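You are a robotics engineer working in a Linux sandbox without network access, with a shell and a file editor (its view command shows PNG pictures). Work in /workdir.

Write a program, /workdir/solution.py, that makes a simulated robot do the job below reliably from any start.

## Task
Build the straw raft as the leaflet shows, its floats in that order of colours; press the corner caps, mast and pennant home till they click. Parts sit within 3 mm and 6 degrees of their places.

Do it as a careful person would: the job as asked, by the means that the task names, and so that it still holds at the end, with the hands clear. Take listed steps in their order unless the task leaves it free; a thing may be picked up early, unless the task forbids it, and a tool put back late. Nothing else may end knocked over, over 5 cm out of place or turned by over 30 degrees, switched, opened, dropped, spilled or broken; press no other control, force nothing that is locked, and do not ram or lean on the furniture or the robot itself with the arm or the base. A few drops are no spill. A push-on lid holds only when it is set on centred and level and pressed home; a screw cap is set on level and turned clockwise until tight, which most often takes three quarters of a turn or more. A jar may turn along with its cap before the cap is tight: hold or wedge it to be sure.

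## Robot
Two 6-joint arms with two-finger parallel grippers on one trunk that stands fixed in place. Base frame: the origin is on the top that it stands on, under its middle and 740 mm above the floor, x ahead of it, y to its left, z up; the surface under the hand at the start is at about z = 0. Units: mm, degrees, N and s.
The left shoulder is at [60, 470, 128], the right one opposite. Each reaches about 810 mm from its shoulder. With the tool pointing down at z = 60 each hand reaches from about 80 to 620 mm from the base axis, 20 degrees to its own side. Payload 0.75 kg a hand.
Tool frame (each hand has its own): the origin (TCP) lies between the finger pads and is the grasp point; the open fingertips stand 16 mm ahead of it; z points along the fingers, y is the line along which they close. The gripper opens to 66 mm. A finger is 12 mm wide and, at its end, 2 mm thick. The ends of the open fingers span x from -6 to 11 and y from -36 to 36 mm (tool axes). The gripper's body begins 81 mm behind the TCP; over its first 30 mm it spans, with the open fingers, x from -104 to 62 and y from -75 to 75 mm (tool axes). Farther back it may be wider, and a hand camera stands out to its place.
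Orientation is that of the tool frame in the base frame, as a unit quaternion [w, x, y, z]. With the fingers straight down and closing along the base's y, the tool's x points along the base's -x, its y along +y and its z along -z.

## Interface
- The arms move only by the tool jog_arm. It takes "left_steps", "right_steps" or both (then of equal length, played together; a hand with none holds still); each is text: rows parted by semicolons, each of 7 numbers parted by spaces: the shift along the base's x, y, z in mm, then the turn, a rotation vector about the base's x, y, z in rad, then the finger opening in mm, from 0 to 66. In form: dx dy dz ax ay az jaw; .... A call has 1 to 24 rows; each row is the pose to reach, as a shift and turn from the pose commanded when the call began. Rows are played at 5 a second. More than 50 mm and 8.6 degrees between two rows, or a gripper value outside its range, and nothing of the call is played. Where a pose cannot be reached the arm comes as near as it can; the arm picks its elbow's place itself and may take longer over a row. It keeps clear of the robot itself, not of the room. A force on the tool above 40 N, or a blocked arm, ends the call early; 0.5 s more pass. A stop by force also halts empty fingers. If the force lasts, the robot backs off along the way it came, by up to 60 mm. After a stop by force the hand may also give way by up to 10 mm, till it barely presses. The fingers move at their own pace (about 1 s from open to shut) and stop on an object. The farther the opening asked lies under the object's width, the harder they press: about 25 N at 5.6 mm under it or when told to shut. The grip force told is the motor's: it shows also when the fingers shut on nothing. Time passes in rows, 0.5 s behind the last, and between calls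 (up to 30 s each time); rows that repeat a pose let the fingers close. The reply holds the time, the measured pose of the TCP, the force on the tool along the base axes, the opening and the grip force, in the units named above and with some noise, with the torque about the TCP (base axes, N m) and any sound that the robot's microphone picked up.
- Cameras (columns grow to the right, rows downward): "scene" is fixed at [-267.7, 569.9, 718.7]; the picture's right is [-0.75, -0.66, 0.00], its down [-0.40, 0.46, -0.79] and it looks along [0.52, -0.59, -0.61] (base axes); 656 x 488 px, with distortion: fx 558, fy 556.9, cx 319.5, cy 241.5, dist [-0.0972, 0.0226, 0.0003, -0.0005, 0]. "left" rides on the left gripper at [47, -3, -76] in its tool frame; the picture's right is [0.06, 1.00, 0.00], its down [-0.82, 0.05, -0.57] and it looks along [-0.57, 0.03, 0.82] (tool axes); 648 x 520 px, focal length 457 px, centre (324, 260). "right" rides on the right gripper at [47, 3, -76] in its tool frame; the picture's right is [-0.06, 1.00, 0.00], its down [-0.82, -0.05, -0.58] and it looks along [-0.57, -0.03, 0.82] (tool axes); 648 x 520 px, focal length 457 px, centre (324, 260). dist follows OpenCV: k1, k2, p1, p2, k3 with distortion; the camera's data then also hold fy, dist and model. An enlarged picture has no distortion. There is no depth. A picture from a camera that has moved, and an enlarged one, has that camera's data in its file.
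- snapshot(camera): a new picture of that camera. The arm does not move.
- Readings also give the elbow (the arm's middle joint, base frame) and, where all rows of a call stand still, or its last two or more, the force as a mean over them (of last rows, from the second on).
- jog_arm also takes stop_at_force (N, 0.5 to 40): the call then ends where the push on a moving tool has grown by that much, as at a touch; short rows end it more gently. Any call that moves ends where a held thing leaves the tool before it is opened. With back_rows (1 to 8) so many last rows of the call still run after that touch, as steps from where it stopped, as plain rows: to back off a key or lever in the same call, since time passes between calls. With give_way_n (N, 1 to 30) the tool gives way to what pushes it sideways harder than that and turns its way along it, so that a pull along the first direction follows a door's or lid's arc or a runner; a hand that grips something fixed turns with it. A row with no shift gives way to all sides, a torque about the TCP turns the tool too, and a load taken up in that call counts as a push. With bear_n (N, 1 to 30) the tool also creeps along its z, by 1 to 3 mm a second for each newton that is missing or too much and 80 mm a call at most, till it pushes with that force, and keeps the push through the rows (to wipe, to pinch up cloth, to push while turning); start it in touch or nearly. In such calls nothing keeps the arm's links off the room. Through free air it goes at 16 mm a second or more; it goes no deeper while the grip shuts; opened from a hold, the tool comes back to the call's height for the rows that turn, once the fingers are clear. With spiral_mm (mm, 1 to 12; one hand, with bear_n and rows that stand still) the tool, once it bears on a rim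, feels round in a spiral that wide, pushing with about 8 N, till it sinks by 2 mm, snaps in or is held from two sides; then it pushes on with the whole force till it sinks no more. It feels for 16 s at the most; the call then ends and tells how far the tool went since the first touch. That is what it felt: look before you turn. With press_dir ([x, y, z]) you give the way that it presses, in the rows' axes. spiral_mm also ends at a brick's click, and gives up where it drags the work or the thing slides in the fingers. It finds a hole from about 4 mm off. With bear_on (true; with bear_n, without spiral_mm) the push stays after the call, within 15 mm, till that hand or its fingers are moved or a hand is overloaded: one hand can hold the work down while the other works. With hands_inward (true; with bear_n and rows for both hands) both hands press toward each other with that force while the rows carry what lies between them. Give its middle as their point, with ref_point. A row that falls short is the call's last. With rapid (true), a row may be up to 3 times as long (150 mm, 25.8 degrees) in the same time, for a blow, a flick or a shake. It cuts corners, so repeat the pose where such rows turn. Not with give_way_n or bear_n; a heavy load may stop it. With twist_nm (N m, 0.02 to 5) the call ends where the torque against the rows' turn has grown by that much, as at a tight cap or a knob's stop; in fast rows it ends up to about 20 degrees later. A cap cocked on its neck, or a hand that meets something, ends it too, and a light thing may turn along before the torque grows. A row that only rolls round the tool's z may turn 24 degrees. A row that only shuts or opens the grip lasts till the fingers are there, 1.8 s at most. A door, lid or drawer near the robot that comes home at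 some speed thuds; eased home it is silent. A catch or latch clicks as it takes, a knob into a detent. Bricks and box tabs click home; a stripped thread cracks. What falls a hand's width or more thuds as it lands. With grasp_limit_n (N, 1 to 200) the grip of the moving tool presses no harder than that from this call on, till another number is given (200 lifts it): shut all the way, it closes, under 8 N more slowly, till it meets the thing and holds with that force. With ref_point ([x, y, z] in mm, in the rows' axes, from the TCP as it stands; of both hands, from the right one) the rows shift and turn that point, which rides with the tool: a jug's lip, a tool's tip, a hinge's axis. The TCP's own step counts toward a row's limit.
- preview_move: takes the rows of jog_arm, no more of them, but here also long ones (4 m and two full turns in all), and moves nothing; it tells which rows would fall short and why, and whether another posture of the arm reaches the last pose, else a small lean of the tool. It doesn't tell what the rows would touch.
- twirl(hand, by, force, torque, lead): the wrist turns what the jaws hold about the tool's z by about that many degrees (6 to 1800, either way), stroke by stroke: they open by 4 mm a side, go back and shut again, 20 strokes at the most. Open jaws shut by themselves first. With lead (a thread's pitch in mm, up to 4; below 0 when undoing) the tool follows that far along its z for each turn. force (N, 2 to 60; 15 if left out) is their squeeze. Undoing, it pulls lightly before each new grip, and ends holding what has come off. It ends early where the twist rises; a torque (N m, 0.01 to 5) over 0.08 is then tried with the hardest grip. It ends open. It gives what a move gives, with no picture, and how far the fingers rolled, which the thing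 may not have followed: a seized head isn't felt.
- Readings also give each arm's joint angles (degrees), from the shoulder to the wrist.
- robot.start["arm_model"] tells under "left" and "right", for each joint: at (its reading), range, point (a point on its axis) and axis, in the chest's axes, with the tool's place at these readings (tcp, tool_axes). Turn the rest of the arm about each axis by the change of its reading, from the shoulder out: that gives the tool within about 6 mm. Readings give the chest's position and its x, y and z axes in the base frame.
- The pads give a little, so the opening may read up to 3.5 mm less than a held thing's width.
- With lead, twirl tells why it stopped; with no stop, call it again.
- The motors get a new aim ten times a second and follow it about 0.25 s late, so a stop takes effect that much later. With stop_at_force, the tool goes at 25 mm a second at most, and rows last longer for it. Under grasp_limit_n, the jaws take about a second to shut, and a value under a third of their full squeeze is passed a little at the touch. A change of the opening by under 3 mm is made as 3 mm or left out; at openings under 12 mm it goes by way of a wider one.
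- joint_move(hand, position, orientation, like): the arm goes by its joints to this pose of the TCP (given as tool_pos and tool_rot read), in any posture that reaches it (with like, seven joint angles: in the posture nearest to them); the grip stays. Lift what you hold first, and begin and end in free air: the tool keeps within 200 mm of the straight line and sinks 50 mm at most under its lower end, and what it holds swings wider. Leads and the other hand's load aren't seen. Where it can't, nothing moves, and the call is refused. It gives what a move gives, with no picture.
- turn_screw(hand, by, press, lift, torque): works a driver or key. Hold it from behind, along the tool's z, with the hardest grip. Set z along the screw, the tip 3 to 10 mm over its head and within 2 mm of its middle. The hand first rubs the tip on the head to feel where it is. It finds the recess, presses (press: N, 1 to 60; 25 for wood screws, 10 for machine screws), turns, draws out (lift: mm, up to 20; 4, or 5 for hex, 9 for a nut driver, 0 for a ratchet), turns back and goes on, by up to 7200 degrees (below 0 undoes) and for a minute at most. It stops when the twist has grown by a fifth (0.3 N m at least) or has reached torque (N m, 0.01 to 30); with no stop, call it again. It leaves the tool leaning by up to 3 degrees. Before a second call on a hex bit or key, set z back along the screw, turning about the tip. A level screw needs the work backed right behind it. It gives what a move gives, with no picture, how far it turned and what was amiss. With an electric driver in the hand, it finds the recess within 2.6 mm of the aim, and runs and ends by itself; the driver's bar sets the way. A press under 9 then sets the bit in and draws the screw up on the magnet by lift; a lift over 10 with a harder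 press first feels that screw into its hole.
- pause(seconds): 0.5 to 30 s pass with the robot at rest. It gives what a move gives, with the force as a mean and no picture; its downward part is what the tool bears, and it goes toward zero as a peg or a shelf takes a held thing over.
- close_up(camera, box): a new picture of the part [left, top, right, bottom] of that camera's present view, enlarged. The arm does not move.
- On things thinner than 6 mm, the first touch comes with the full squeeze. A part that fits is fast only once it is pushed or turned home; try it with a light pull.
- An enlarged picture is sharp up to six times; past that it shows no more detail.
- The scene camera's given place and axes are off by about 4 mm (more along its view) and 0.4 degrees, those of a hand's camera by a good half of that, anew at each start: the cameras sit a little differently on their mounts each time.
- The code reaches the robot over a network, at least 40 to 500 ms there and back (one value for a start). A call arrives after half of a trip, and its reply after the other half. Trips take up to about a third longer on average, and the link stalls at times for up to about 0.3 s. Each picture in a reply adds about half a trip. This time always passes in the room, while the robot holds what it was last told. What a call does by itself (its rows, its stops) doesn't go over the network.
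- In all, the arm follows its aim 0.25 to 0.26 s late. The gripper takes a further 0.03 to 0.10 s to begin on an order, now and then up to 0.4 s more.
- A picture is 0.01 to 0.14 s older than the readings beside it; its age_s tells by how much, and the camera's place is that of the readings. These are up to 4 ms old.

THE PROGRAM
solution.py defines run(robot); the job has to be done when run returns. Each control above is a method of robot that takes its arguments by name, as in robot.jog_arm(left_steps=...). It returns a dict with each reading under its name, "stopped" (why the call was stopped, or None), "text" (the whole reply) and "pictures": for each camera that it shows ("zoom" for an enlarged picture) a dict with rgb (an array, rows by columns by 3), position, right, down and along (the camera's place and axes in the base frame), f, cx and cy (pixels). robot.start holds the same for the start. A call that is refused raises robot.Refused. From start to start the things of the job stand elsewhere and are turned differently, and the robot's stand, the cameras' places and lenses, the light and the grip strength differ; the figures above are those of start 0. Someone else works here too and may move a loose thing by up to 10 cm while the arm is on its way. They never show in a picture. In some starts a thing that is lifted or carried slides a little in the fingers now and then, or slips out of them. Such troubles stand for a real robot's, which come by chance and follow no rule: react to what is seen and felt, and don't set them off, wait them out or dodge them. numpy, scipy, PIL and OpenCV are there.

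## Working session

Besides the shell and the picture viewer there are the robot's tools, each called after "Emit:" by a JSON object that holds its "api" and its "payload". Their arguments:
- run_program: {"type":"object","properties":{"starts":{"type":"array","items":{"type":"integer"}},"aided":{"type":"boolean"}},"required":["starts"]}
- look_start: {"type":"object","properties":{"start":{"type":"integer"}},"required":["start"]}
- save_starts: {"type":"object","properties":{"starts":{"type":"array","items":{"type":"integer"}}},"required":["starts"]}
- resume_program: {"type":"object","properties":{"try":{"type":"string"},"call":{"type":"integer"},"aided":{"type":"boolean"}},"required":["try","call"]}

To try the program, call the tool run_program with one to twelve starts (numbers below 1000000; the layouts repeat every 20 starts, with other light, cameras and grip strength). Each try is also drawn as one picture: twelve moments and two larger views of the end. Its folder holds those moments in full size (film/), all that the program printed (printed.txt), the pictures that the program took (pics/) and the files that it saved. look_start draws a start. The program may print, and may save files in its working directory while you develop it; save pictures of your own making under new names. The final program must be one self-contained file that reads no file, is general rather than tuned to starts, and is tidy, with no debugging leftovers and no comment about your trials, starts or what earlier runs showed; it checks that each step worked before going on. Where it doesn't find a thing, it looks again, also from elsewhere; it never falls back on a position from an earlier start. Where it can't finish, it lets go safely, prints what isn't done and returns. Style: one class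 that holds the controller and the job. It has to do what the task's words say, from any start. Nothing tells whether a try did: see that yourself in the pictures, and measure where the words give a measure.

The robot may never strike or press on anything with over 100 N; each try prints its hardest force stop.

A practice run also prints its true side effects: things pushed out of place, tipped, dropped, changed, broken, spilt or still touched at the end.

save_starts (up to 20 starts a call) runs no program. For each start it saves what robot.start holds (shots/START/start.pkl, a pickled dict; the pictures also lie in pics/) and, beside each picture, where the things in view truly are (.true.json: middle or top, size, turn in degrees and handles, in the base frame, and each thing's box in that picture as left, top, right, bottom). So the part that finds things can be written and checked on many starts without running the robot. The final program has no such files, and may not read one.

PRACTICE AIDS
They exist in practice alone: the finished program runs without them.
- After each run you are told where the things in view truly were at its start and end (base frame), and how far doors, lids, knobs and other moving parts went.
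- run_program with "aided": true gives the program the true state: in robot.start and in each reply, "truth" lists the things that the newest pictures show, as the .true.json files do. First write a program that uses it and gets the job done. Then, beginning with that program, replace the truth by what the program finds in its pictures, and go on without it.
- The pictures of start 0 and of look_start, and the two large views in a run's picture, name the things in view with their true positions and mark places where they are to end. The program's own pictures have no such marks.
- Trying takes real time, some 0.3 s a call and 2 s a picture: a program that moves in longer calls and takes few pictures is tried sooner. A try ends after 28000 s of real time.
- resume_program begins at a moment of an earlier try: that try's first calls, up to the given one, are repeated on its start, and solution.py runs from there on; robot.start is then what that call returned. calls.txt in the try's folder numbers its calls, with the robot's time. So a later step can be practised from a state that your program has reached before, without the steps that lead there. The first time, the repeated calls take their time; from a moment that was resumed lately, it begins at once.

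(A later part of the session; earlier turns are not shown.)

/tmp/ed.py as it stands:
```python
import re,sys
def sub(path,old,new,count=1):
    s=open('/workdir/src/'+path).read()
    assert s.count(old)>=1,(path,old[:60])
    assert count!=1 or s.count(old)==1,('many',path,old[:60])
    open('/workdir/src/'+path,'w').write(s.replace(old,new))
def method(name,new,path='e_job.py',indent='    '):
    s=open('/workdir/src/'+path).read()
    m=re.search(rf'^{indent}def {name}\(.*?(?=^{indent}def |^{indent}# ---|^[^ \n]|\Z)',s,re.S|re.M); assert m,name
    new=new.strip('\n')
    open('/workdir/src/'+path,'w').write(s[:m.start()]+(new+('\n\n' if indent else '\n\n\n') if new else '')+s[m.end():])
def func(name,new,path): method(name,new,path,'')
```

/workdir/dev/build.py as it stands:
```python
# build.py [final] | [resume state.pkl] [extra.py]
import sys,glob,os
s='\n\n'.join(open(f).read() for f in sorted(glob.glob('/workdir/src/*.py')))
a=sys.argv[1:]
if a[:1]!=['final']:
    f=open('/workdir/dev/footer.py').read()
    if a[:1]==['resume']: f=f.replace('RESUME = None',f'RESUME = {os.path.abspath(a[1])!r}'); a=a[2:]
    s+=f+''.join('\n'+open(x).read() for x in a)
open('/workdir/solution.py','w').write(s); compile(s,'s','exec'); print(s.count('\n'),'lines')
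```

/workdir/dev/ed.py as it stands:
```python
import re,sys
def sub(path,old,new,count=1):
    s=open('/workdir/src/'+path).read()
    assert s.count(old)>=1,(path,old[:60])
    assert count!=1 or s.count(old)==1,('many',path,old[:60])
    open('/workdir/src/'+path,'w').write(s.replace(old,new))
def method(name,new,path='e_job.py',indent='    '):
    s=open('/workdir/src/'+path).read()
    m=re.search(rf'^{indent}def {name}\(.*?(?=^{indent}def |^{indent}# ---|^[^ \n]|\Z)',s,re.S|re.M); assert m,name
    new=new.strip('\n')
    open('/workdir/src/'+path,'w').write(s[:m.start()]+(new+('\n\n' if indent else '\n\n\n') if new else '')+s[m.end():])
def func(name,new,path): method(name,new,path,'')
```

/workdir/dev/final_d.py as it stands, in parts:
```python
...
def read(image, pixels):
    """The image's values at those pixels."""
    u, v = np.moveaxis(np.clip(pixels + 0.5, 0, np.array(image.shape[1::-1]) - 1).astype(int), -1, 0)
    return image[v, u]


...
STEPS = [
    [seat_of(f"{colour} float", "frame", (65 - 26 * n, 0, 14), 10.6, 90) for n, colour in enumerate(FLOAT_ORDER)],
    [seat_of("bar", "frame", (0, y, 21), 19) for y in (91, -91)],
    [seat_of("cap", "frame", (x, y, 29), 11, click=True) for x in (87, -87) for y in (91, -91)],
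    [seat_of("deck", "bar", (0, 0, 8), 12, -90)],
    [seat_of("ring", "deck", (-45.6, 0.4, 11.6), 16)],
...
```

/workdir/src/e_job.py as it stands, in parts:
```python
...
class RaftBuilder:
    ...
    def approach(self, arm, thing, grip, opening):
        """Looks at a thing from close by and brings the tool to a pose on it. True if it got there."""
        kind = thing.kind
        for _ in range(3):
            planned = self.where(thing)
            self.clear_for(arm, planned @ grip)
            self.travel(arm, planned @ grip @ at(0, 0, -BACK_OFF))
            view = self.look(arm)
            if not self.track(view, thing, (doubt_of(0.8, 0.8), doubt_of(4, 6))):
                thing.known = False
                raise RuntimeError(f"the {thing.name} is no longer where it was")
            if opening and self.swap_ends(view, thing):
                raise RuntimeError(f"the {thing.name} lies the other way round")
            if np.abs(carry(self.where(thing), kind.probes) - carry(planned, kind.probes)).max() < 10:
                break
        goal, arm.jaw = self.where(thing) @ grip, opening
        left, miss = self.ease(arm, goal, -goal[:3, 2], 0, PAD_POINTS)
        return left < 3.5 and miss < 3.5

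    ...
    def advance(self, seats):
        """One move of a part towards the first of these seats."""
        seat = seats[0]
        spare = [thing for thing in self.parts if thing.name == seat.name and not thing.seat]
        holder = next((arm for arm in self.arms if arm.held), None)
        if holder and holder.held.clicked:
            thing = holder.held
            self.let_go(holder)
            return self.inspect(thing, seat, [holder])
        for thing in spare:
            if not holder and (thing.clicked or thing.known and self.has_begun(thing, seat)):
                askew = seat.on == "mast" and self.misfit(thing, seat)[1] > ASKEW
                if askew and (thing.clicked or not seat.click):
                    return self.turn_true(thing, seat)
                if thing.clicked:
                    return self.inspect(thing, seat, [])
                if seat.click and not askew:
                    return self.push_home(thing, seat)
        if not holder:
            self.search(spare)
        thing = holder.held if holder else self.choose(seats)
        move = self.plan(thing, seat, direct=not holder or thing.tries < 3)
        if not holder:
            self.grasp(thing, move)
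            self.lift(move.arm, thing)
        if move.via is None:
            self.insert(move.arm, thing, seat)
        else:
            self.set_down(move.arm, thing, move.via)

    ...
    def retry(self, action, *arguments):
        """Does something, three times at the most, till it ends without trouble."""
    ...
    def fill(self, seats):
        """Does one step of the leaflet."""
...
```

Emit:
{"api": "run_program", "payload": {"starts": [176,162,163,165,166,167,168,170,172,174,177,178]}}

```text
start 176: the program ran to its end; ended at 953 s after 855 calls; force stops 0; side effects: none; picture: runs/041_start176/film.png
truly, at the start (base frame, mm): red float middle [195.0, 250.0, 23.0], turned -90.0 degrees; yellow float middle [281.0, 250.0, 23.0], turned -90.0 degrees; blue float middle [152.0, 250.0, 23.0], turned -90.0 degrees; blue float middle [324.0, 250.0, 23.0], turned -90.0 degrees; yellow float middle [367.0, 250.0, 23.0], turned -90.0 degrees; red float middle [238.0, 250.0, 23.0], turned -90.0 degrees; green clamp bar middle [285.0, -155.0, 27.0], turned -90.0 degrees; green clamp bar middle [60.0, -198.0, 15.0], turned -86.0 degrees; brown deck middle [285.0, -268.0, 28.0], turned 0.0 degrees; orange life ring middle [152.0, -160.0, 15.0], turned -90.0 degrees; striped sail middle [335.0, -330.0, 54.0], turned 0.0 degrees; black corner cap middle [93.0, 4.0, 9.0], turned 52.0 degrees; black corner cap middle [101.0, -62.0, 9.0], turned 150.0 degrees; black corner cap middle [59.0, -135.0, 9.0], turned 45.0 degrees; black corner cap middle [133.0, 81.0, 18.0], turned 120.0 degrees; purple mast middle [240.0, -335.0, 84.0], turned -90.0 degrees
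truly, at the end (base frame, mm): red float middle [345.0, 1.0, 23.0], turned -90.0 degrees; yellow float middle [319.0, 0.0, 23.0], turned -90.0 degrees; blue float middle [293.0, 1.0, 23.0], turned -90.0 degrees; blue float middle [267.0, 1.0, 23.0], turned -90.0 degrees; yellow float middle [241.0, 1.0, 23.0], turned -90.0 degrees; red float middle [215.0, 1.0, 23.0], turned -90.0 degrees; green clamp bar middle [279.0, -91.0, 40.0], turned -90.0 degrees; green clamp bar middle [280.0, 91.0, 40.0], turned 90.0 degrees; brown deck middle [279.0, -1.0, 49.0], turned -90.0 degrees; orange life ring middle [279.0, 43.0, 49.0], turned -100.0 degrees; striped sail middle [279.0, -25.0, 125.0], turned 88.0 degrees; black corner cap middle [193.0, 92.0, 47.0], turned -1.0 degrees; black corner cap middle [367.0, -91.0, 47.0], turned -169.0 degrees; black corner cap middle [193.0, -90.0, 47.0], turned 55.0 degrees; black corner cap middle [367.0, 91.0, 47.0], turned 144.0 degrees; purple mast middle [279.0, -26.0, 119.0], turned 142.0 degrees
The parts measure up to 1.9 mm and 1.4 degrees from their places.
The raft is built.

start 162: the program ran to its end; ended at 1307 s after 973 calls; force stops 0; side effects: none; picture: runs/041_start162/film.png
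truly, at the start (base frame, mm): red float middle [295.0, 350.0, 23.0], turned -90.0 degrees; yellow float middle [381.0, 350.0, 23.0], turned -90.0 degrees; blue float middle [252.0, 350.0, 23.0], turned -90.0 degrees; blue float middle [424.0, 350.0, 23.0], turned -90.0 degrees; yellow float middle [467.0, 350.0, 23.0], turned -90.0 degrees; red float middle [338.0, 350.0, 23.0], turned -90.0 degrees; green clamp bar middle [385.0, -55.0, 27.0], turned -90.0 degrees; green clamp bar middle [385.0, -105.0, 27.0], turned -90.0 degrees; brown deck middle [385.0, -168.0, 28.0], turned 0.0 degrees; orange life ring middle [372.0, -328.0, 6.0], turned 179.0 degrees; striped sail middle [435.0, -230.0, 54.0], turned 0.0 degrees; black corner cap middle [194.0, 352.0, 9.0], turned -159.0 degrees; black corner cap middle [195.0, 44.0, 8.0], turned 83.0 degrees; black corner cap middle [190.0, -148.0, 9.0], turned -33.0 degrees; black corner cap middle [242.0, -231.0, 18.0], turned 65.0 degrees; purple mast middle [340.0, -235.0, 84.0], turned -90.0 degrees
truly, at the end (base frame, mm): red float middle [315.0, 99.0, 23.0], turned -90.0 degrees; yellow float middle [419.0, 99.0, 23.0], turned -90.0 degrees; blue float middle [367.0, 100.0, 23.0], turned -90.0 degrees; blue float middle [393.0, 100.0, 23.0], turned -90.0 degrees; yellow float middle [341.0, 99.0, 23.0], turned -90.0 degrees; red float middle [445.0, 100.0, 23.0], turned -90.0 degrees; green clamp bar middle [379.0, 189.0, 40.0], turned 90.0 degrees; green clamp bar middle [380.0, 7.0, 40.0], turned -90.0 degrees; brown deck middle [379.0, 98.0, 49.0], turned -90.0 degrees; orange life ring middle [378.0, 142.0, 49.0], turned 159.0 degrees; striped sail middle [380.0, 73.0, 125.0], turned 94.0 degrees;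 black corner cap middle [467.0, 8.0, 47.0], turned 167.0 degrees; black corner cap middle [292.0, 189.0, 47.0], turned -8.0 degrees; black corner cap middle [466.0, 190.0, 47.0], turned 24.0 degrees; black corner cap middle [293.0, 7.0, 47.0], turned 72.0 degrees; purple mast middle [379.0, 73.0, 119.0], turned -105.0 degrees
The parts measure up to 0.9 mm and 3.5 degrees from their places.
The raft is built.

start 163: the program ran to its end; ended at 1267 s after 884 calls; force stops 0; side effects: none; picture: runs/041_start163/film.png
truly, at the start (base frame, mm): red float middle [295.0, 250.0, 23.0], turned -90.0 degrees; yellow float middle [381.0, 250.0, 23.0], turned -90.0 degrees; blue float middle [252.0, 250.0, 23.0], turned -90.0 degrees; blue float middle [424.0, 250.0, 23.0], turned -90.0 degrees; yellow float middle [467.0, 250.0, 23.0], turned -90.0 degrees; red float middle [338.0, 250.0, 23.0], turned -90.0 degrees; green clamp bar middle [197.0, -240.0, 10.0], turned -4.0 degrees; green clamp bar middle [311.0, -412.0, 10.0], turned -98.0 degrees; brown deck middle [385.0, -268.0, 28.0], turned 0.0 degrees; orange life ring middle [550.0, -319.0, 6.0], turned -25.0 degrees; striped sail middle [435.0, -330.0, 54.0], turned 0.0 degrees; black corner cap middle [184.0, -32.0, 9.0], turned 111.0 degrees; black corner cap middle [248.0, -110.0, 18.0], turned 54.0 degrees; black corner cap middle [158.0, -108.0, 9.0], turned 6.0 degrees; black corner cap middle [256.0, -314.0, 18.0], turned 177.0 degrees; purple mast middle [340.0, -335.0, 84.0], turned -90.0 degrees
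truly, at the end (base frame, mm): red float middle [315.0, 2.0, 23.0], turned -90.0 degrees; yellow float middle [341.0, 2.0, 23.0], turned -90.0 degrees; blue float middle [393.0, 1.0, 23.0], turned -90.0 degrees; blue float middle [367.0, 2.0, 23.0], turned -90.0 degrees; yellow float middle [419.0, 1.0, 23.0], turned -90.0 degrees; red float middle [445.0, 1.0, 23.0], turned -90.0 degrees; green clamp bar middle [380.0, -91.0, 40.0], turned -90.0 degrees; green clamp bar middle [380.0, 91.0, 40.0], turned -90.0 degrees; brown deck middle [380.0, 0.0, 49.0], turned -90.0 degrees; orange life ring middle [380.0, 44.0, 49.0], turned -59.0 degrees; striped sail middle [380.0, -25.0, 125.0], turned 88.0 degrees; black corner cap middle [293.0, 92.0, 47.0], turned 126.0 degrees; black corner cap middle [467.0, -90.0, 47.0], turned 30.0 degrees; black corner cap middle [467.0, 92.0, 47.0], turned 64.0 degrees; black corner cap middle [293.0, -90.0, 47.0], turned -148.0 degrees; purple mast middle [380.0, -25.0, 119.0], turned -73.0 degrees
The parts measure up to 1.0 mm and 2.4 degrees from their places.
The raft is built.

start 165: the program ran to its end; ended at 1050 s after 950 calls; force stops 0; side effects: none; picture: runs/041_start165/film.png
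truly, at the start (base frame, mm): red float middle [195.0, 250.0, 23.0], turned -90.0 degrees; yellow float middle [281.0, 250.0, 23.0], turned -90.0 degrees; blue float middle [152.0, 250.0, 23.0], turned -90.0 degrees; blue float middle [324.0, 250.0, 23.0], turned -90.0 degrees; yellow float middle [367.0, 250.0, 23.0], turned -90.0 degrees; red float middle [238.0, 250.0, 23.0], turned -90.0 degrees; green clamp bar middle [411.0, -65.0, 10.0], turned 1.0 degrees; green clamp bar middle [285.0, -205.0, 27.0], turned -90.0 degrees; brown deck middle [315.0, -400.0, 11.0], turned 173.0 degrees; orange life ring middle [65.0, -165.0, 6.0], turned 172.0 degrees; striped sail middle [335.0, -330.0, 54.0], turned 0.0 degrees; black corner cap middle [110.0, -60.0, 9.0], turned -33.0 degrees; black corner cap middle [104.0, 208.0, 9.0], turned -105.0 degrees; black corner cap middle [78.0, -56.0, 9.0], turned -175.0 degrees; black corner cap middle [428.0, -267.0, 9.0], turned 21.0 degrees; pink pennant middle [150.0, -254.0, 21.0], turned -90.0 degrees
truly, at the end (base frame, mm): red float middle [345.0, 1.0, 23.0], turned -90.0 degrees; yellow float middle [319.0, 2.0, 23.0], turned -90.0 degrees; blue float middle [293.0, 2.0, 23.0], turned -90.0 degrees; blue float middle [267.0, 2.0, 23.0], turned -90.0 degrees; yellow float middle [241.0, 2.0, 23.0], turned -90.0 degrees; red float middle [215.0, 2.0, 23.0], turned -90.0 degrees; green clamp bar middle [280.0, 92.0, 40.0], turned 90.0 degrees; green clamp bar middle [279.0, -89.0, 40.0], turned -90.0 degrees; brown deck middle [279.0, 1.0, 49.0], turned -90.0 degrees; orange life ring middle [280.0, 47.0, 49.0], turned 155.0 degrees; striped sail middle [278.0, -24.0, 125.0], turned 90.0 degrees; black corner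 cap middle [367.0, -90.0, 47.0], turned 18.0 degrees; black corner cap middle [367.0, 92.0, 47.0], turned -83.0 degrees; black corner cap middle [193.0, 93.0, 47.0], turned 104.0 degrees; black corner cap middle [193.0, -89.0, 47.0], turned -173.0 degrees; purple mast middle [279.0, -24.0, 119.0], turned 139.0 degrees
Trying again: the cap is no longer where it was.
The parts measure up to 1.3 mm and 0.8 degrees from their places.
The raft is built.

start 166: the program ran to its end; ended at 982 s after 1021 calls; force stops 0; side effects: none; picture: runs/041_start166/film.png
truly, at the start (base frame, mm): red float middle [195.0, 250.0, 23.0], turned -90.0 degrees; yellow float middle [281.0, 250.0, 23.0], turned -90.0 degrees; blue float middle [152.0, 250.0, 23.0], turned -90.0 degrees; blue float middle [324.0, 250.0, 23.0], turned -90.0 degrees; yellow float middle [367.0, 250.0, 23.0], turned -90.0 degrees; red float middle [238.0, 250.0, 23.0], turned -90.0 degrees; green clamp bar middle [285.0, -155.0, 27.0], turned -90.0 degrees; green clamp bar middle [285.0, -205.0, 27.0], turned -90.0 degrees; brown deck middle [285.0, -268.0, 28.0], turned 0.0 degrees; orange life ring middle [440.0, -275.0, 6.0], turned 70.0 degrees; striped sail middle [335.0, -330.0, 54.0], turned 0.0 degrees; black corner cap middle [49.0, -187.0, 9.0], turned 134.0 degrees; black corner cap middle [110.0, 136.0, 8.0], turned 92.0 degrees; black corner cap middle [155.0, -117.0, 18.0], turned 30.0 degrees; black corner cap middle [412.0, 92.0, 9.0], turned -84.0 degrees; purple mast middle [240.0, -335.0, 84.0], turned -90.0 degrees
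truly, at the end (base frame, mm): red float middle [345.0, 1.0, 23.0], turned -90.0 degrees; yellow float middle [319.0, 0.0, 23.0], turned -90.0 degrees; blue float middle [293.0, 2.0, 23.0], turned -90.0 degrees; blue float middle [267.0, 1.0, 23.0], turned -90.0 degrees; yellow float middle [241.0, 2.0, 23.0], turned -90.0 degrees; red float middle [215.0, 1.0, 23.0], turned -90.0 degrees; green clamp bar middle [280.0, 91.0, 40.0], turned 90.0 degrees; green clamp bar middle [280.0, -91.0, 40.0], turned -90.0 degrees; brown deck middle [280.0, 0.0, 49.0], turned -90.0 degrees; orange life ring middle [279.0, 45.0, 49.0], turned 60.0 degrees; striped sail middle [279.0, -25.0, 125.0], turned 90.0 degrees; black corner cap middle [367.0, -91.0, 47.0], turned 112.0 degrees; black corner cap middle [368.0, 91.0, 47.0], turned -144.0 degrees; black corner cap middle [193.0, -90.0, 47.0], turned 62.0 degrees; black corner cap middle [194.0, 92.0, 47.0], turned 4.0 degrees; purple mast middle [280.0, -25.0, 119.0], turned 149.0 degrees
Trying again: the bar caught 17 mm above its seat.
Trying again: the cap has not clicked.
Trying again: the pennant sits 0.0 mm and 17 degrees off.
The parts measure up to 1.4 mm and 13.7 degrees from their places.
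Trying again: the sail was not gripped.
The parts measure up to 1.7 mm and 3.5 degrees from their places.
The raft is built.

start 167: the program ran to its end; ended at 987 s after 900 calls; force stops 0; side effects: none; picture: runs/041_start167/film.png
truly, at the start (base frame, mm): red float middle [295.0, 250.0, 23.0], turned -90.0 degrees; yellow float middle [381.0, 250.0, 23.0], turned -90.0 degrees; blue float middle [252.0, 250.0, 23.0], turned -90.0 degrees; blue float middle [424.0, 250.0, 23.0], turned -90.0 degrees; yellow float middle [467.0, 250.0, 23.0], turned -90.0 degrees; red float middle [338.0, 250.0, 23.0], turned -90.0 degrees; green clamp bar middle [385.0, -155.0, 27.0], turned -90.0 degrees; green clamp bar middle [385.0, -205.0, 27.0], turned -90.0 degrees; brown deck middle [385.0, -268.0, 28.0], turned 0.0 degrees; orange life ring middle [124.0, -36.0, 6.0], turned -42.0 degrees; striped sail middle [435.0, -330.0, 54.0], turned 0.0 degrees; black corner cap middle [349.0, 129.0, 18.0], turned -176.0 degrees; black corner cap middle [196.0, -31.0, 9.0], turned -118.0 degrees; black corner cap middle [182.0, 194.0, 9.0], turned -123.0 degrees; black corner cap middle [254.0, -158.0, 18.0], turned 86.0 degrees; purple mast middle [340.0, -335.0, 84.0], turned -90.0 degrees
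truly, at the end (base frame, mm): red float middle [314.0, 1.0, 23.0], turned -90.0 degrees; yellow float middle [341.0, 0.0, 23.0], turned -90.0 degrees; blue float middle [366.0, 0.0, 23.0], turned -90.0 degrees; blue float middle [393.0, 0.0, 23.0], turned -90.0 degrees; yellow float middle [418.0, 0.0, 23.0], turned -90.0 degrees; red float middle [444.0, 1.0, 23.0], turned -90.0 degrees; green clamp bar middle [379.0, 91.0, 40.0], turned -90.0 degrees; green clamp bar middle [379.0, -91.0, 40.0], turned -90.0 degrees; brown deck middle [378.0, -1.0, 49.0], turned -90.0 degrees; orange life ring middle [378.0, 43.0, 49.0], turned -37.0 degrees; striped sail middle [379.0, -26.0, 125.0], turned 87.0 degrees; black corner cap middle [467.0, 91.0, 47.0], turned -174.0 degrees; black corner cap middle [466.0, -91.0, 47.0], turned -152.0 degrees; black corner cap middle [293.0, 91.0, 47.0], turned -115.0 degrees; black corner cap middle [292.0, -91.0, 47.0], turned 88.0 degrees; purple mast middle [378.0, -26.0, 119.0], turned -85.0 degrees
The parts measure up to 1.1 mm and 2.3 degrees from their places.
The raft is built.

start 168: the program ran to its end; ended at 1143 s after 1014 calls; force stops 0; side effects: none; picture: runs/041_start168/film.png
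truly, at the start (base frame, mm): red float middle [295.0, 250.0, 23.0], turned -90.0 degrees; yellow float middle [381.0, 250.0, 23.0], turned -90.0 degrees; blue float middle [252.0, 250.0, 23.0], turned -90.0 degrees; blue float middle [424.0, 250.0, 23.0], turned -90.0 degrees; yellow float middle [467.0, 250.0, 23.0], turned -90.0 degrees; red float middle [338.0, 250.0, 23.0], turned -90.0 degrees; green clamp bar middle [385.0, -155.0, 27.0], turned -90.0 degrees; green clamp bar middle [521.0, -268.0, 20.0], turned 96.0 degrees; brown deck middle [386.0, -417.0, 11.0], turned -8.0 degrees; orange life ring middle [151.0, -46.0, 6.0], turned 63.0 degrees; striped sail middle [435.0, -330.0, 54.0], turned 0.0 degrees; black corner cap middle [512.0, 147.0, 9.0], turned 54.0 degrees; black corner cap middle [200.0, 193.0, 9.0], turned -24.0 degrees; black corner cap middle [518.0, -2.0, 9.0], turned -2.0 degrees; purple mast middle [340.0, -335.0, 84.0], turned -90.0 degrees; pink pennant middle [250.0, -255.0, 21.0], turned -90.0 degrees
truly, at the end (base frame, mm): red float middle [314.0, 1.0, 23.0], turned -90.0 degrees; yellow float middle [340.0, 1.0, 23.0], turned -90.0 degrees; blue float middle [366.0, 1.0, 23.0], turned -90.0 degrees; blue float middle [392.0, 1.0, 23.0], turned -90.0 degrees; yellow float middle [418.0, 1.0, 23.0], turned 90.0 degrees; red float middle [444.0, 1.0, 23.0], turned -90.0 degrees; green clamp bar middle [380.0, 91.0, 40.0], turned -90.0 degrees; green clamp bar middle [379.0, -91.0, 40.0], turned 90.0 degrees; brown deck middle [379.0, 0.0, 49.0], turned -91.0 degrees; orange life ring middle [380.0, 44.0, 49.0], turned 117.0 degrees; striped sail middle [379.0, -25.0, 125.0], turned 75.0 degrees; black corner cap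 middle [466.0, 91.0, 47.0], turned 30.0 degrees; black corner cap middle [292.0, 92.0, 47.0], turned -22.0 degrees; black corner cap middle [292.0, -90.0, 47.0], turned -89.0 degrees; black corner cap middle [466.0, -91.0, 47.0], turned -19.0 degrees; purple mast middle [379.0, -25.0, 119.0], turned -37.0 degrees
Trying again: the pennant sits 0.0 mm and 19 degrees off.
The parts measure up to 1.2 mm and 15.1 degrees from their places.
Not done: ring, sail.

start 170: the program ran to its end; ended at 1323 s after 943 calls; force stops 0; side effects: none; picture: runs/041_start170/film.png
truly, at the start (base frame, mm): red float middle [295.0, 250.0, 23.0], turned -90.0 degrees; yellow float middle [381.0, 250.0, 23.0], turned -90.0 degrees; blue float middle [252.0, 250.0, 23.0], turned -90.0 degrees; blue float middle [424.0, 250.0, 23.0], turned -90.0 degrees; yellow float middle [467.0, 250.0, 23.0], turned -90.0 degrees; red float middle [338.0, 250.0, 23.0], turned -90.0 degrees; green clamp bar middle [385.0, -155.0, 27.0], turned -90.0 degrees; green clamp bar middle [385.0, -205.0, 27.0], turned -90.0 degrees; brown deck middle [199.0, -316.0, 18.0], turned -1.0 degrees; orange life ring middle [121.0, -72.0, 6.0], turned -139.0 degrees; striped sail middle [435.0, -330.0, 54.0], turned 0.0 degrees; black corner cap middle [207.0, -226.0, 9.0], turned 133.0 degrees; black corner cap middle [202.0, 56.0, 9.0], turned -109.0 degrees; black corner cap middle [188.0, 201.0, 9.0], turned -123.0 degrees; black corner cap middle [505.0, 39.0, 9.0], turned -101.0 degrees; purple mast middle [340.0, -335.0, 84.0], turned -90.0 degrees
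truly, at the end (base frame, mm): red float middle [314.0, 3.0, 23.0], turned -91.0 degrees; yellow float middle [340.0, 2.0, 23.0], turned -90.0 degrees; blue float middle [392.0, 2.0, 23.0], turned -90.0 degrees; blue float middle [366.0, 2.0, 23.0], turned -90.0 degrees; yellow float middle [418.0, 2.0, 23.0], turned -90.0 degrees; red float middle [444.0, 2.0, 23.0], turned -90.0 degrees; green clamp bar middle [379.0, 92.0, 40.0], turned -90.0 degrees; green clamp bar middle [379.0, -90.0, 40.0], turned -90.0 degrees; brown deck middle [379.0, 0.0, 49.0], turned -90.0 degrees; orange life ring middle [379.0, 44.0, 49.0], turned -45.0 degrees; striped sail middle [378.0, -25.0, 125.0], turned 89.0 degrees; black corner cap middle [292.0, -89.0, 47.0], turned 165.0 degrees; black corner cap middle [466.0, -90.0, 47.0], turned -135.0 degrees; black corner cap middle [292.0, 93.0, 47.0], turned -123.0 degrees; black corner cap middle [466.0, 92.0, 47.0], turned -156.0 degrees; purple mast middle [379.0, -25.0, 119.0], turned -106.0 degrees
Trying again: the sail sits 2.9 mm and 2 degrees off.
The parts measure up to 1.6 mm and 2.1 degrees from their places.
The raft is built.

start 172: the program ran to its end; ended at 1049 s after 929 calls; force stops 0; side effects: none; picture: runs/041_start172/film.png
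truly, at the start (base frame, mm): red float middle [295.0, 250.0, 23.0], turned -90.0 degrees; yellow float middle [381.0, 250.0, 23.0], turned -90.0 degrees; blue float middle [252.0, 250.0, 23.0], turned -90.0 degrees; blue float middle [424.0, 250.0, 23.0], turned -90.0 degrees; yellow float middle [467.0, 250.0, 23.0], turned -90.0 degrees; red float middle [338.0, 250.0, 23.0], turned -90.0 degrees; green clamp bar middle [385.0, -155.0, 27.0], turned -90.0 degrees; green clamp bar middle [351.0, -423.0, 10.0], turned 97.0 degrees; brown deck middle [411.0, -272.0, 28.0], turned -177.0 degrees; orange life ring middle [97.0, -30.0, 6.0], turned -100.0 degrees; striped sail middle [435.0, -330.0, 54.0], turned 0.0 degrees; black corner cap middle [216.0, 19.0, 9.0], turned 95.0 degrees; black corner cap middle [396.0, -190.0, 18.0], turned 154.0 degrees; black corner cap middle [214.0, -338.0, 9.0], turned 158.0 degrees; black corner cap middle [195.0, -21.0, 9.0], turned -107.0 degrees; purple mast middle [340.0, -335.0, 84.0], turned -90.0 degrees
truly, at the end (base frame, mm): red float middle [315.0, 1.0, 23.0], turned -90.0 degrees; yellow float middle [341.0, 1.0, 23.0], turned -90.0 degrees; blue float middle [393.0, 0.0, 23.0], turned 90.0 degrees; blue float middle [367.0, 2.0, 23.0], turned -90.0 degrees; yellow float middle [419.0, 1.0, 23.0], turned -90.0 degrees; red float middle [445.0, 1.0, 23.0], turned -90.0 degrees; green clamp bar middle [379.0, -91.0, 40.0], turned -90.0 degrees; green clamp bar middle [379.0, 91.0, 40.0], turned 90.0 degrees; brown deck middle [378.0, -1.0, 49.0], turned -90.0 degrees; orange life ring middle [378.0, 43.0, 49.0], turned 100.0 degrees; striped sail middle [378.0, -26.0, 125.0], turned 87.0 degrees; black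 corner cap middle [467.0, 91.0, 47.0], turned 60.0 degrees; black corner cap middle [467.0, -91.0, 47.0], turned 152.0 degrees; black corner cap middle [293.0, -90.0, 47.0], turned 161.0 degrees; black corner cap middle [293.0, 92.0, 47.0], turned -88.0 degrees; purple mast middle [378.0, -26.0, 119.0], turned -55.0 degrees
Trying again: the cap was not gripped.
Trying again: the cap is no longer where it was.
The parts measure up to 1.3 mm and 2.8 degrees from their places.
The raft is built.

start 174: the program ran to its end; ended at 921 s after 902 calls; force stops 0; side effects: none; picture: runs/041_start174/film.png
truly, at the start (base frame, mm): red float middle [245.0, 300.0, 23.0], turned -90.0 degrees; yellow float middle [331.0, 300.0, 23.0], turned -90.0 degrees; blue float middle [202.0, 300.0, 23.0], turned -90.0 degrees; blue float middle [374.0, 300.0, 23.0], turned -90.0 degrees; yellow float middle [417.0, 300.0, 23.0], turned -90.0 degrees; red float middle [288.0, 300.0, 23.0], turned -90.0 degrees; green clamp bar middle [335.0, -105.0, 27.0], turned -90.0 degrees; green clamp bar middle [335.0, -155.0, 27.0], turned -90.0 degrees; brown deck middle [410.0, -374.0, 16.0], turned 151.0 degrees; striped sail middle [385.0, -280.0, 54.0], turned 0.0 degrees; black corner cap middle [104.0, -128.0, 9.0], turned -52.0 degrees; black corner cap middle [155.0, -138.0, 9.0], turned 103.0 degrees; black corner cap middle [151.0, -78.0, 9.0], turned 107.0 degrees; black corner cap middle [177.0, 63.0, 18.0], turned -122.0 degrees; purple mast middle [290.0, -285.0, 84.0], turned -90.0 degrees; pink pennant middle [200.0, -205.0, 21.0], turned -90.0 degrees
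truly, at the end (base frame, mm): red float middle [395.0, 50.0, 23.0], turned -90.0 degrees; yellow float middle [369.0, 50.0, 23.0], turned -90.0 degrees; blue float middle [316.0, 51.0, 23.0], turned -90.0 degrees; blue float middle [343.0, 49.0, 23.0], turned -90.0 degrees; yellow float middle [290.0, 50.0, 23.0], turned 90.0 degrees; red float middle [264.0, 50.0, 23.0], turned -90.0 degrees; green clamp bar middle [329.0, 141.0, 40.0], turned -90.0 degrees; green clamp bar middle [329.0, -42.0, 40.0], turned -90.0 degrees; brown deck middle [328.0, 50.0, 49.0], turned -90.0 degrees; orange life ring middle [329.0, 96.0, 49.0], turned 111.0 degrees; striped sail middle [328.0, 25.0, 125.0], turned 90.0 degrees; black corner cap middle [243.0, -42.0, 47.0], turned -74.0 degrees; black corner cap middle [417.0, -41.0, 47.0], turned 67.0 degrees; black corner cap middle [417.0, 141.0, 47.0], turned 156.0 degrees; black corner cap middle [243.0, 140.0, 47.0], turned -109.0 degrees; purple mast middle [329.0, 25.0, 119.0], turned -74.0 degrees
The parts measure up to 1.3 mm and 0.9 degrees from their places.
The raft is built.

start 177: the program ran to its end; ended at 1123 s after 890 calls; force stops 0; side effects: none; picture: runs/041_start177/film.png
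truly, at the start (base frame, mm): red float middle [245.0, 300.0, 23.0], turned -90.0 degrees; yellow float middle [331.0, 300.0, 23.0], turned -90.0 degrees; blue float middle [202.0, 300.0, 23.0], turned -90.0 degrees; blue float middle [374.0, 300.0, 23.0], turned -90.0 degrees; yellow float middle [417.0, 300.0, 23.0], turned -90.0 degrees; red float middle [288.0, 300.0, 23.0], turned -90.0 degrees; green clamp bar middle [335.0, -105.0, 27.0], turned -90.0 degrees; green clamp bar middle [335.0, -155.0, 27.0], turned -90.0 degrees; brown deck middle [276.0, -341.0, 11.0], turned 2.0 degrees; orange life ring middle [196.0, -265.0, 15.0], turned -70.0 degrees; striped sail middle [385.0, -280.0, 54.0], turned 0.0 degrees; black corner cap middle [195.0, 48.0, 18.0], turned 147.0 degrees; black corner cap middle [186.0, -155.0, 18.0], turned 123.0 degrees; black corner cap middle [159.0, 91.0, 9.0], turned 12.0 degrees; black corner cap middle [141.0, -107.0, 9.0], turned -69.0 degrees; purple mast middle [290.0, -285.0, 84.0], turned -90.0 degrees
truly, at the end (base frame, mm): red float middle [395.0, 51.0, 23.0], turned -90.0 degrees; yellow float middle [291.0, 52.0, 23.0], turned -90.0 degrees; blue float middle [343.0, 51.0, 23.0], turned -90.0 degrees; blue float middle [317.0, 51.0, 23.0], turned -90.0 degrees; yellow float middle [369.0, 51.0, 23.0], turned -90.0 degrees; red float middle [265.0, 52.0, 23.0], turned -90.0 degrees; green clamp bar middle [330.0, 142.0, 40.0], turned -90.0 degrees; green clamp bar middle [330.0, -40.0, 40.0], turned -90.0 degrees; brown deck middle [330.0, 50.0, 49.0], turned -90.0 degrees; orange life ring middle [329.0, 95.0, 49.0], turned -85.0 degrees; striped sail middle [330.0, 25.0, 125.0], turned -91.0 degrees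; black corner cap middle [418.0, 142.0, 47.0], turned 177.0 degrees; black corner cap middle [417.0, -40.0, 47.0], turned 103.0 degrees; black corner cap middle [244.0, 143.0, 47.0], turned -36.0 degrees; black corner cap middle [243.0, -39.0, 47.0], turned -88.0 degrees; purple mast middle [330.0, 25.0, 119.0], turned -94.0 degrees
The parts measure up to 1.5 mm and 0.7 degrees from their places.
The raft is built.

start 178: the program ran to its end; ended at 1190 s after 971 calls; force stops 0; side effects: none; picture: runs/041_start178/film.png
truly, at the start (base frame, mm): red float middle [295.0, 350.0, 23.0], turned -90.0 degrees; yellow float middle [381.0, 350.0, 23.0], turned -90.0 degrees; blue float middle [252.0, 350.0, 23.0], turned -90.0 degrees; blue float middle [424.0, 350.0, 23.0], turned -90.0 degrees; yellow float middle [467.0, 350.0, 23.0], turned -90.0 degrees; red float middle [338.0, 350.0, 23.0], turned -90.0 degrees; green clamp bar middle [302.0, -294.0, 10.0], turned 98.0 degrees; green clamp bar middle [367.0, -53.0, 27.0], turned 77.0 degrees; brown deck middle [385.0, -168.0, 28.0], turned 0.0 degrees; orange life ring middle [233.0, -83.0, 15.0], turned -80.0 degrees; striped sail middle [435.0, -230.0, 54.0], turned 0.0 degrees; black corner cap middle [259.0, 219.0, 18.0], turned 135.0 degrees; black corner cap middle [197.0, 59.0, 9.0], turned 102.0 degrees; black corner cap middle [207.0, 150.0, 9.0], turned -88.0 degrees; black corner cap middle [154.0, -166.0, 9.0], turned 180.0 degrees; purple mast middle [340.0, -235.0, 84.0], turned -90.0 degrees
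truly, at the end (base frame, mm): red float middle [316.0, 101.0, 23.0], turned -91.0 degrees; yellow float middle [341.0, 101.0, 23.0], turned -91.0 degrees; blue float middle [394.0, 100.0, 23.0], turned -90.0 degrees; blue float middle [367.0, 99.0, 23.0], turned -90.0 degrees; yellow float middle [419.0, 100.0, 23.0], turned 90.0 degrees; red float middle [445.0, 99.0, 23.0], turned -90.0 degrees; green clamp bar middle [380.0, 8.0, 40.0], turned -90.0 degrees; green clamp bar middle [382.0, 190.0, 40.0], turned 90.0 degrees; brown deck middle [381.0, 98.0, 49.0], turned -91.0 degrees; orange life ring middle [382.0, 142.0, 49.0], turned -49.0 degrees; striped sail middle [381.0, 73.0, 125.0], turned 90.0 degrees; black corner cap middle [468.0, 190.0, 47.0], turned 130.0 degrees; black corner cap middle [467.0, 8.0, 47.0], turned 122.0 degrees; black corner cap middle [294.0, 191.0, 47.0], turned -109.0 degrees; black corner cap middle [293.0, 9.0, 47.0], turned -173.0 degrees; purple mast middle [381.0, 73.0, 119.0], turned -40.0 degrees
Trying again: the bar is no longer where it was.
Trying again: the sail sits 0.4 mm and 5 degrees off.
The parts measure up to 1.1 mm and 3.1 degrees from their places.
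The raft is built.
```

```bash
cd /workdir
for s in 168 166; do ls runs/041_start$s/pics | grep png | sort -n | tail -26 | tr '\n' ' '; echo; done
python3 - <<'E'
import cv2,numpy as np,glob,os
f=sorted(glob.glob('runs/041_start168/pics/*.png'),key=lambda p:int(os.path.basename(p).split('_')[0]))[-16:]
ims=[]
for p in f:
    im=np.ascontiguousarray(cv2.resize(cv2.imread(p),(486,390))[::-1,::-1]); cv2.putText(im,os.path.basename(p)[:-4],(5,20),0,.6,(255,255,255),2); ims.append(im)
cv2.imwrite('dev/o.png',np.vstack([np.hstack(ims[i:i+4]) for i in range(0,16,4)]))
E
```

```text
912_left.png 913_right.png 919_left.png 945_left.png 946_right.png 948_right.png 962_right.png 967_left.png 968_right.png 975_left.png 976_right.png 1003_left.png 1004_right.png 1006_right.png 1020_right.png 1023_left.png 1024_right.png 1027_left.png 1028_right.png 1046_left.png 1047_right.png 1049_right.png 1061_right.png 1066_right.png 1069_left.png 1071_right.png 
924_right.png 926_left.png 927_right.png 930_left.png 931_right.png 963_left.png 964_right.png 966_right.png 980_right.png 983_left.png 984_right.png 988_left.png 989_right.png 1007_left.png 1008_right.png 1010_right.png 1025_right.png 1030_right.png 1032_left.png 1034_right.png 1036_left.png 1052_left.png 1068_left.png 1073_left.png 1075_left.png 1076_right.png 
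```

View /workdir/dev/o.png

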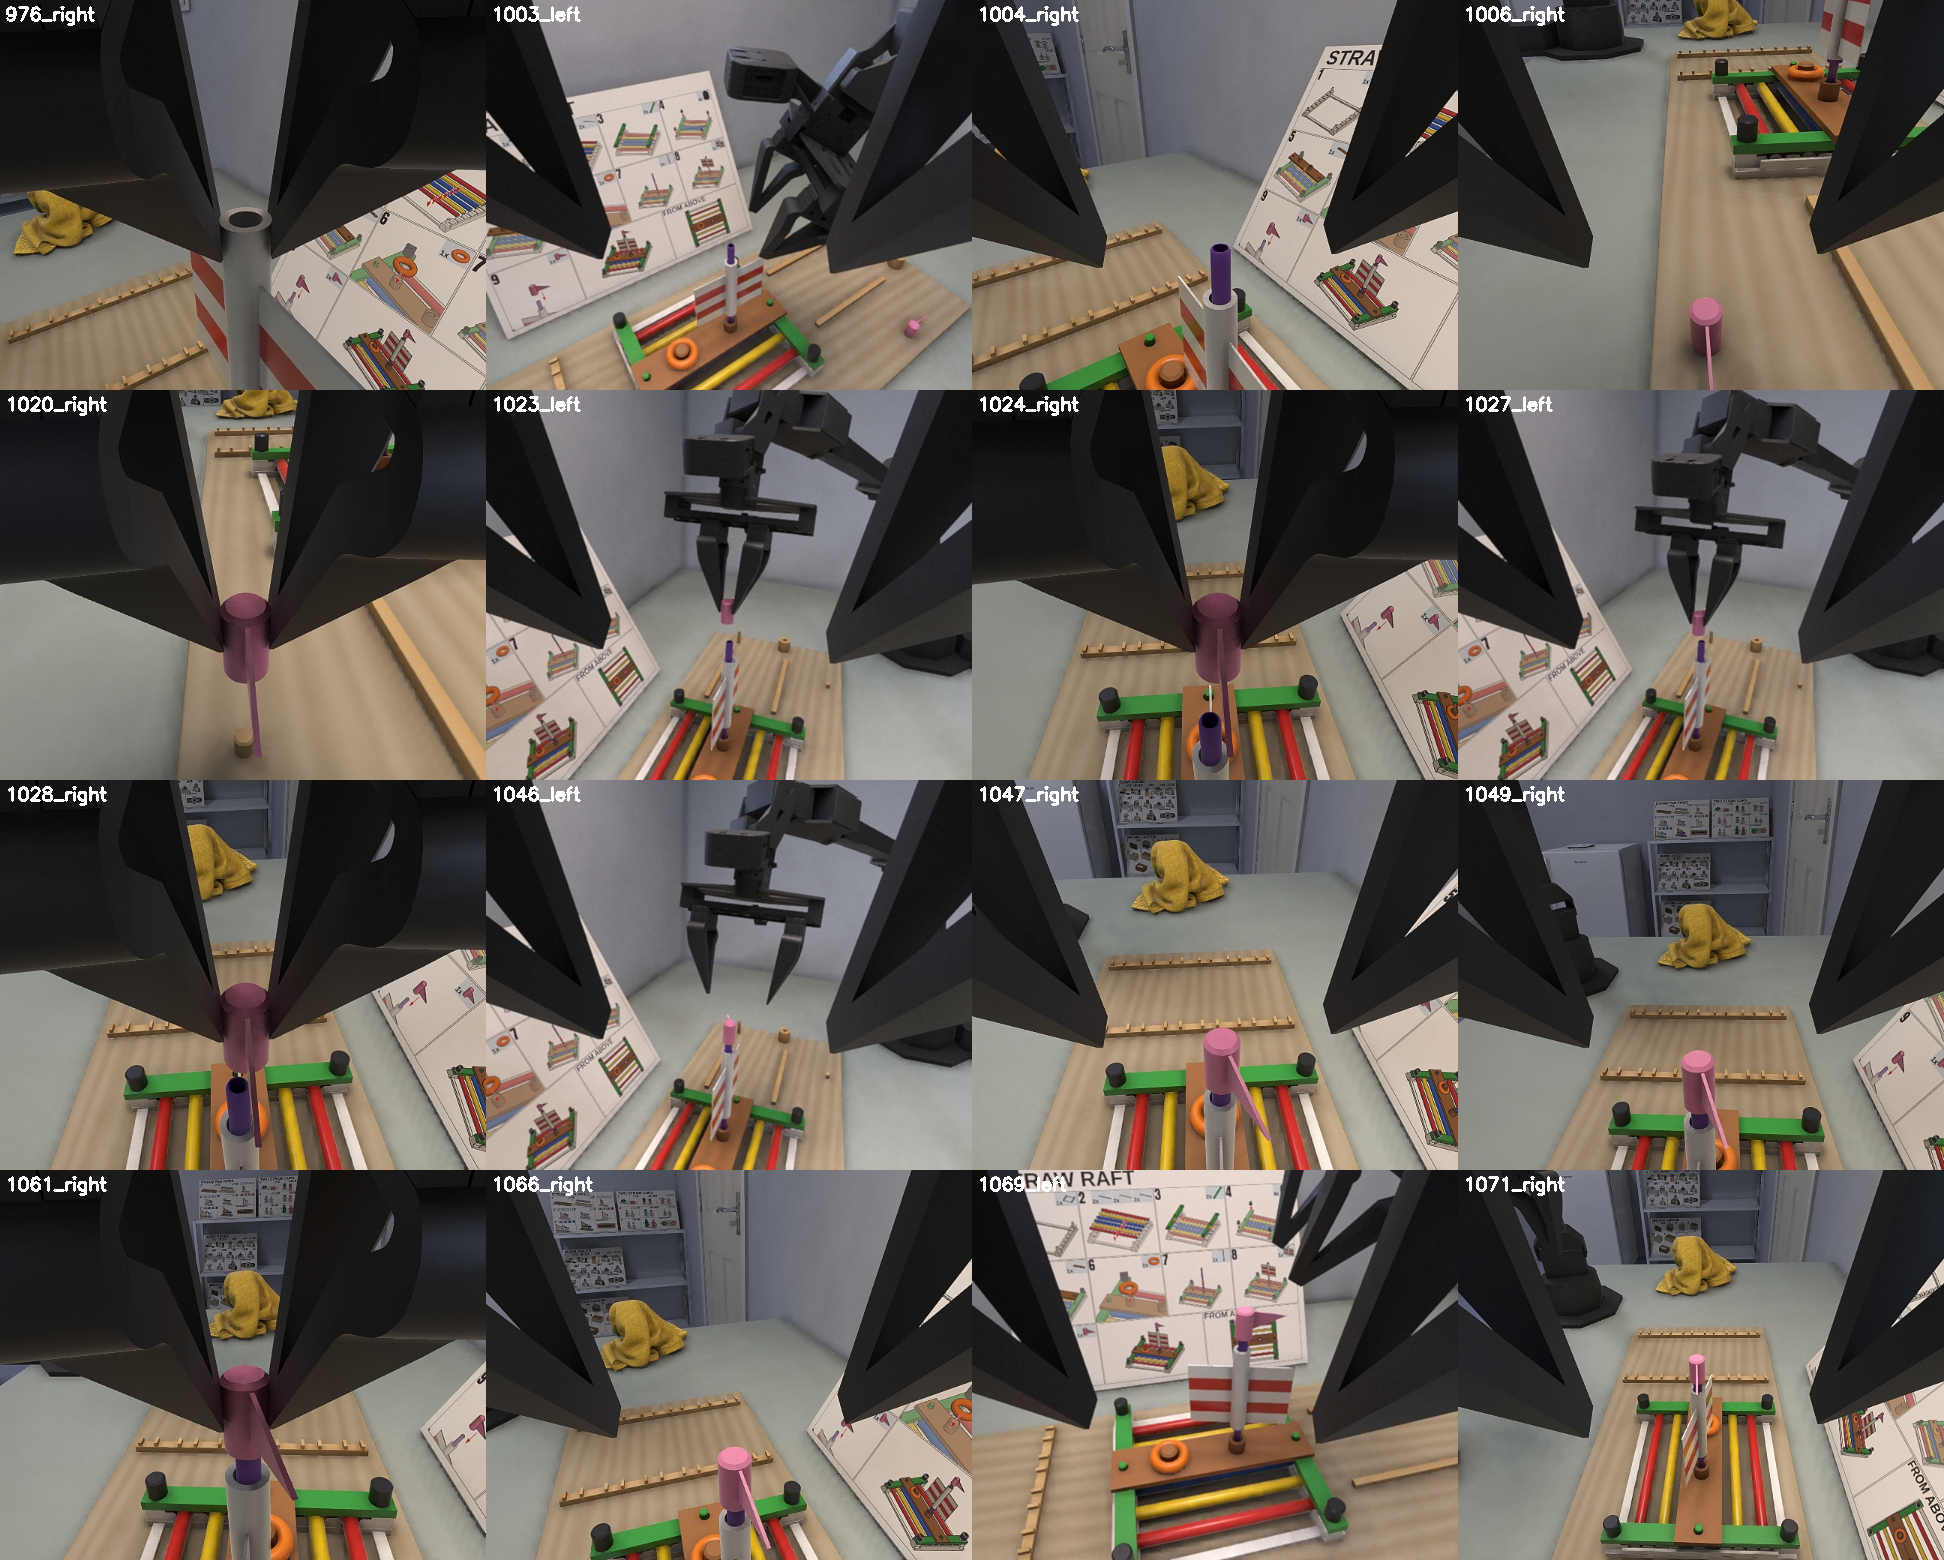

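```bash
cd /workdir; grep -h "pennant sits" runs/0[234]*/printed.txt | cut -c1-200 | grep -o "pennant sits [^|]*" | sort | uniq -c; grep -l "pennant sits" runs/0[234]*/printed.txt | tr '\n' ' '; echo; python3 - <<'E'
exec(open('dev/ed.py').read())
sub('e_job.py','''                if askew and (thing.clicked or not seat.click):
''','''                topped = thing.name == "sail" and self.parts[-1].clicked     # the pennant keeps it from being lifted
                if topped or askew and (thing.clicked or not seat.click):
''')
sub('e_job.py','''        for _ in range(3):
            for seats in STEPS:
                self.fill(seats)
            astray = self.retry(self.review)
            on_mast = all(thing.seat.on == "mast" for thing in astray)
            for thing in astray:
                thing.seat = None
            if not astray or not on_mast:
                break
''','''        for _ in range(4):
            for seats in STEPS:
                self.fill(seats)
            astray = self.retry(self.review)
            on_mast = [thing for thing in astray if thing.seat.on == "mast"]
            for thing in on_mast or astray:
                thing.seat = None
            if not on_mast:
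                break
''')
E
python3 dev/build.py; grep -n snapshot runs/041_start168/calls.txt | tail -14 | cut -d: -f2 | tr '\n' '|'; grep -n snapshot runs/041_start166/calls.txt | tail -18 | cut -d: -f2 | tr '\n' '|'
```

```text
      1 pennant sits 0.0 mm and 17 degrees off.
      1 pennant sits 0.0 mm and 19 degrees off.
runs/041_start166/printed.txt runs/041_start168/printed.txt 
2080 lines
947 1061.6 s snapshot|949 1065.0 s snapshot|962 1078.6 s snapshot|965 1085.4 s snapshot|966 1085.8 s snapshot|969 1088.2 s snapshot|970 1088.6 s snapshot|988 1106.4 s snapshot|989 1106.7 s snapshot|991 1108.8 s snapshot|1003 1120.7 s snapshot|1008 1127.8 s snapshot|1010 1131.9 s snapshot|1012 1134.7 s snapshot|925 888.5 s snapshot|928 894.5 s snapshot|929 894.7 s snapshot|933 897.3 s snapshot|934 897.4 s snapshot|952 912.4 s snapshot|953 912.6 s snapshot|955 914.6 s snapshot|969 925.3 s snapshot|974 931.8 s snapshot|976 934.0 s snapshot|978 936.6 s snapshot|980 939.9 s snapshot|996 953.9 s snapshot|1011 966.2 s snapshot|1016 972.2 s snapshot|1018 974.6 s snapshot|1019 975.1 s snapshot|
```

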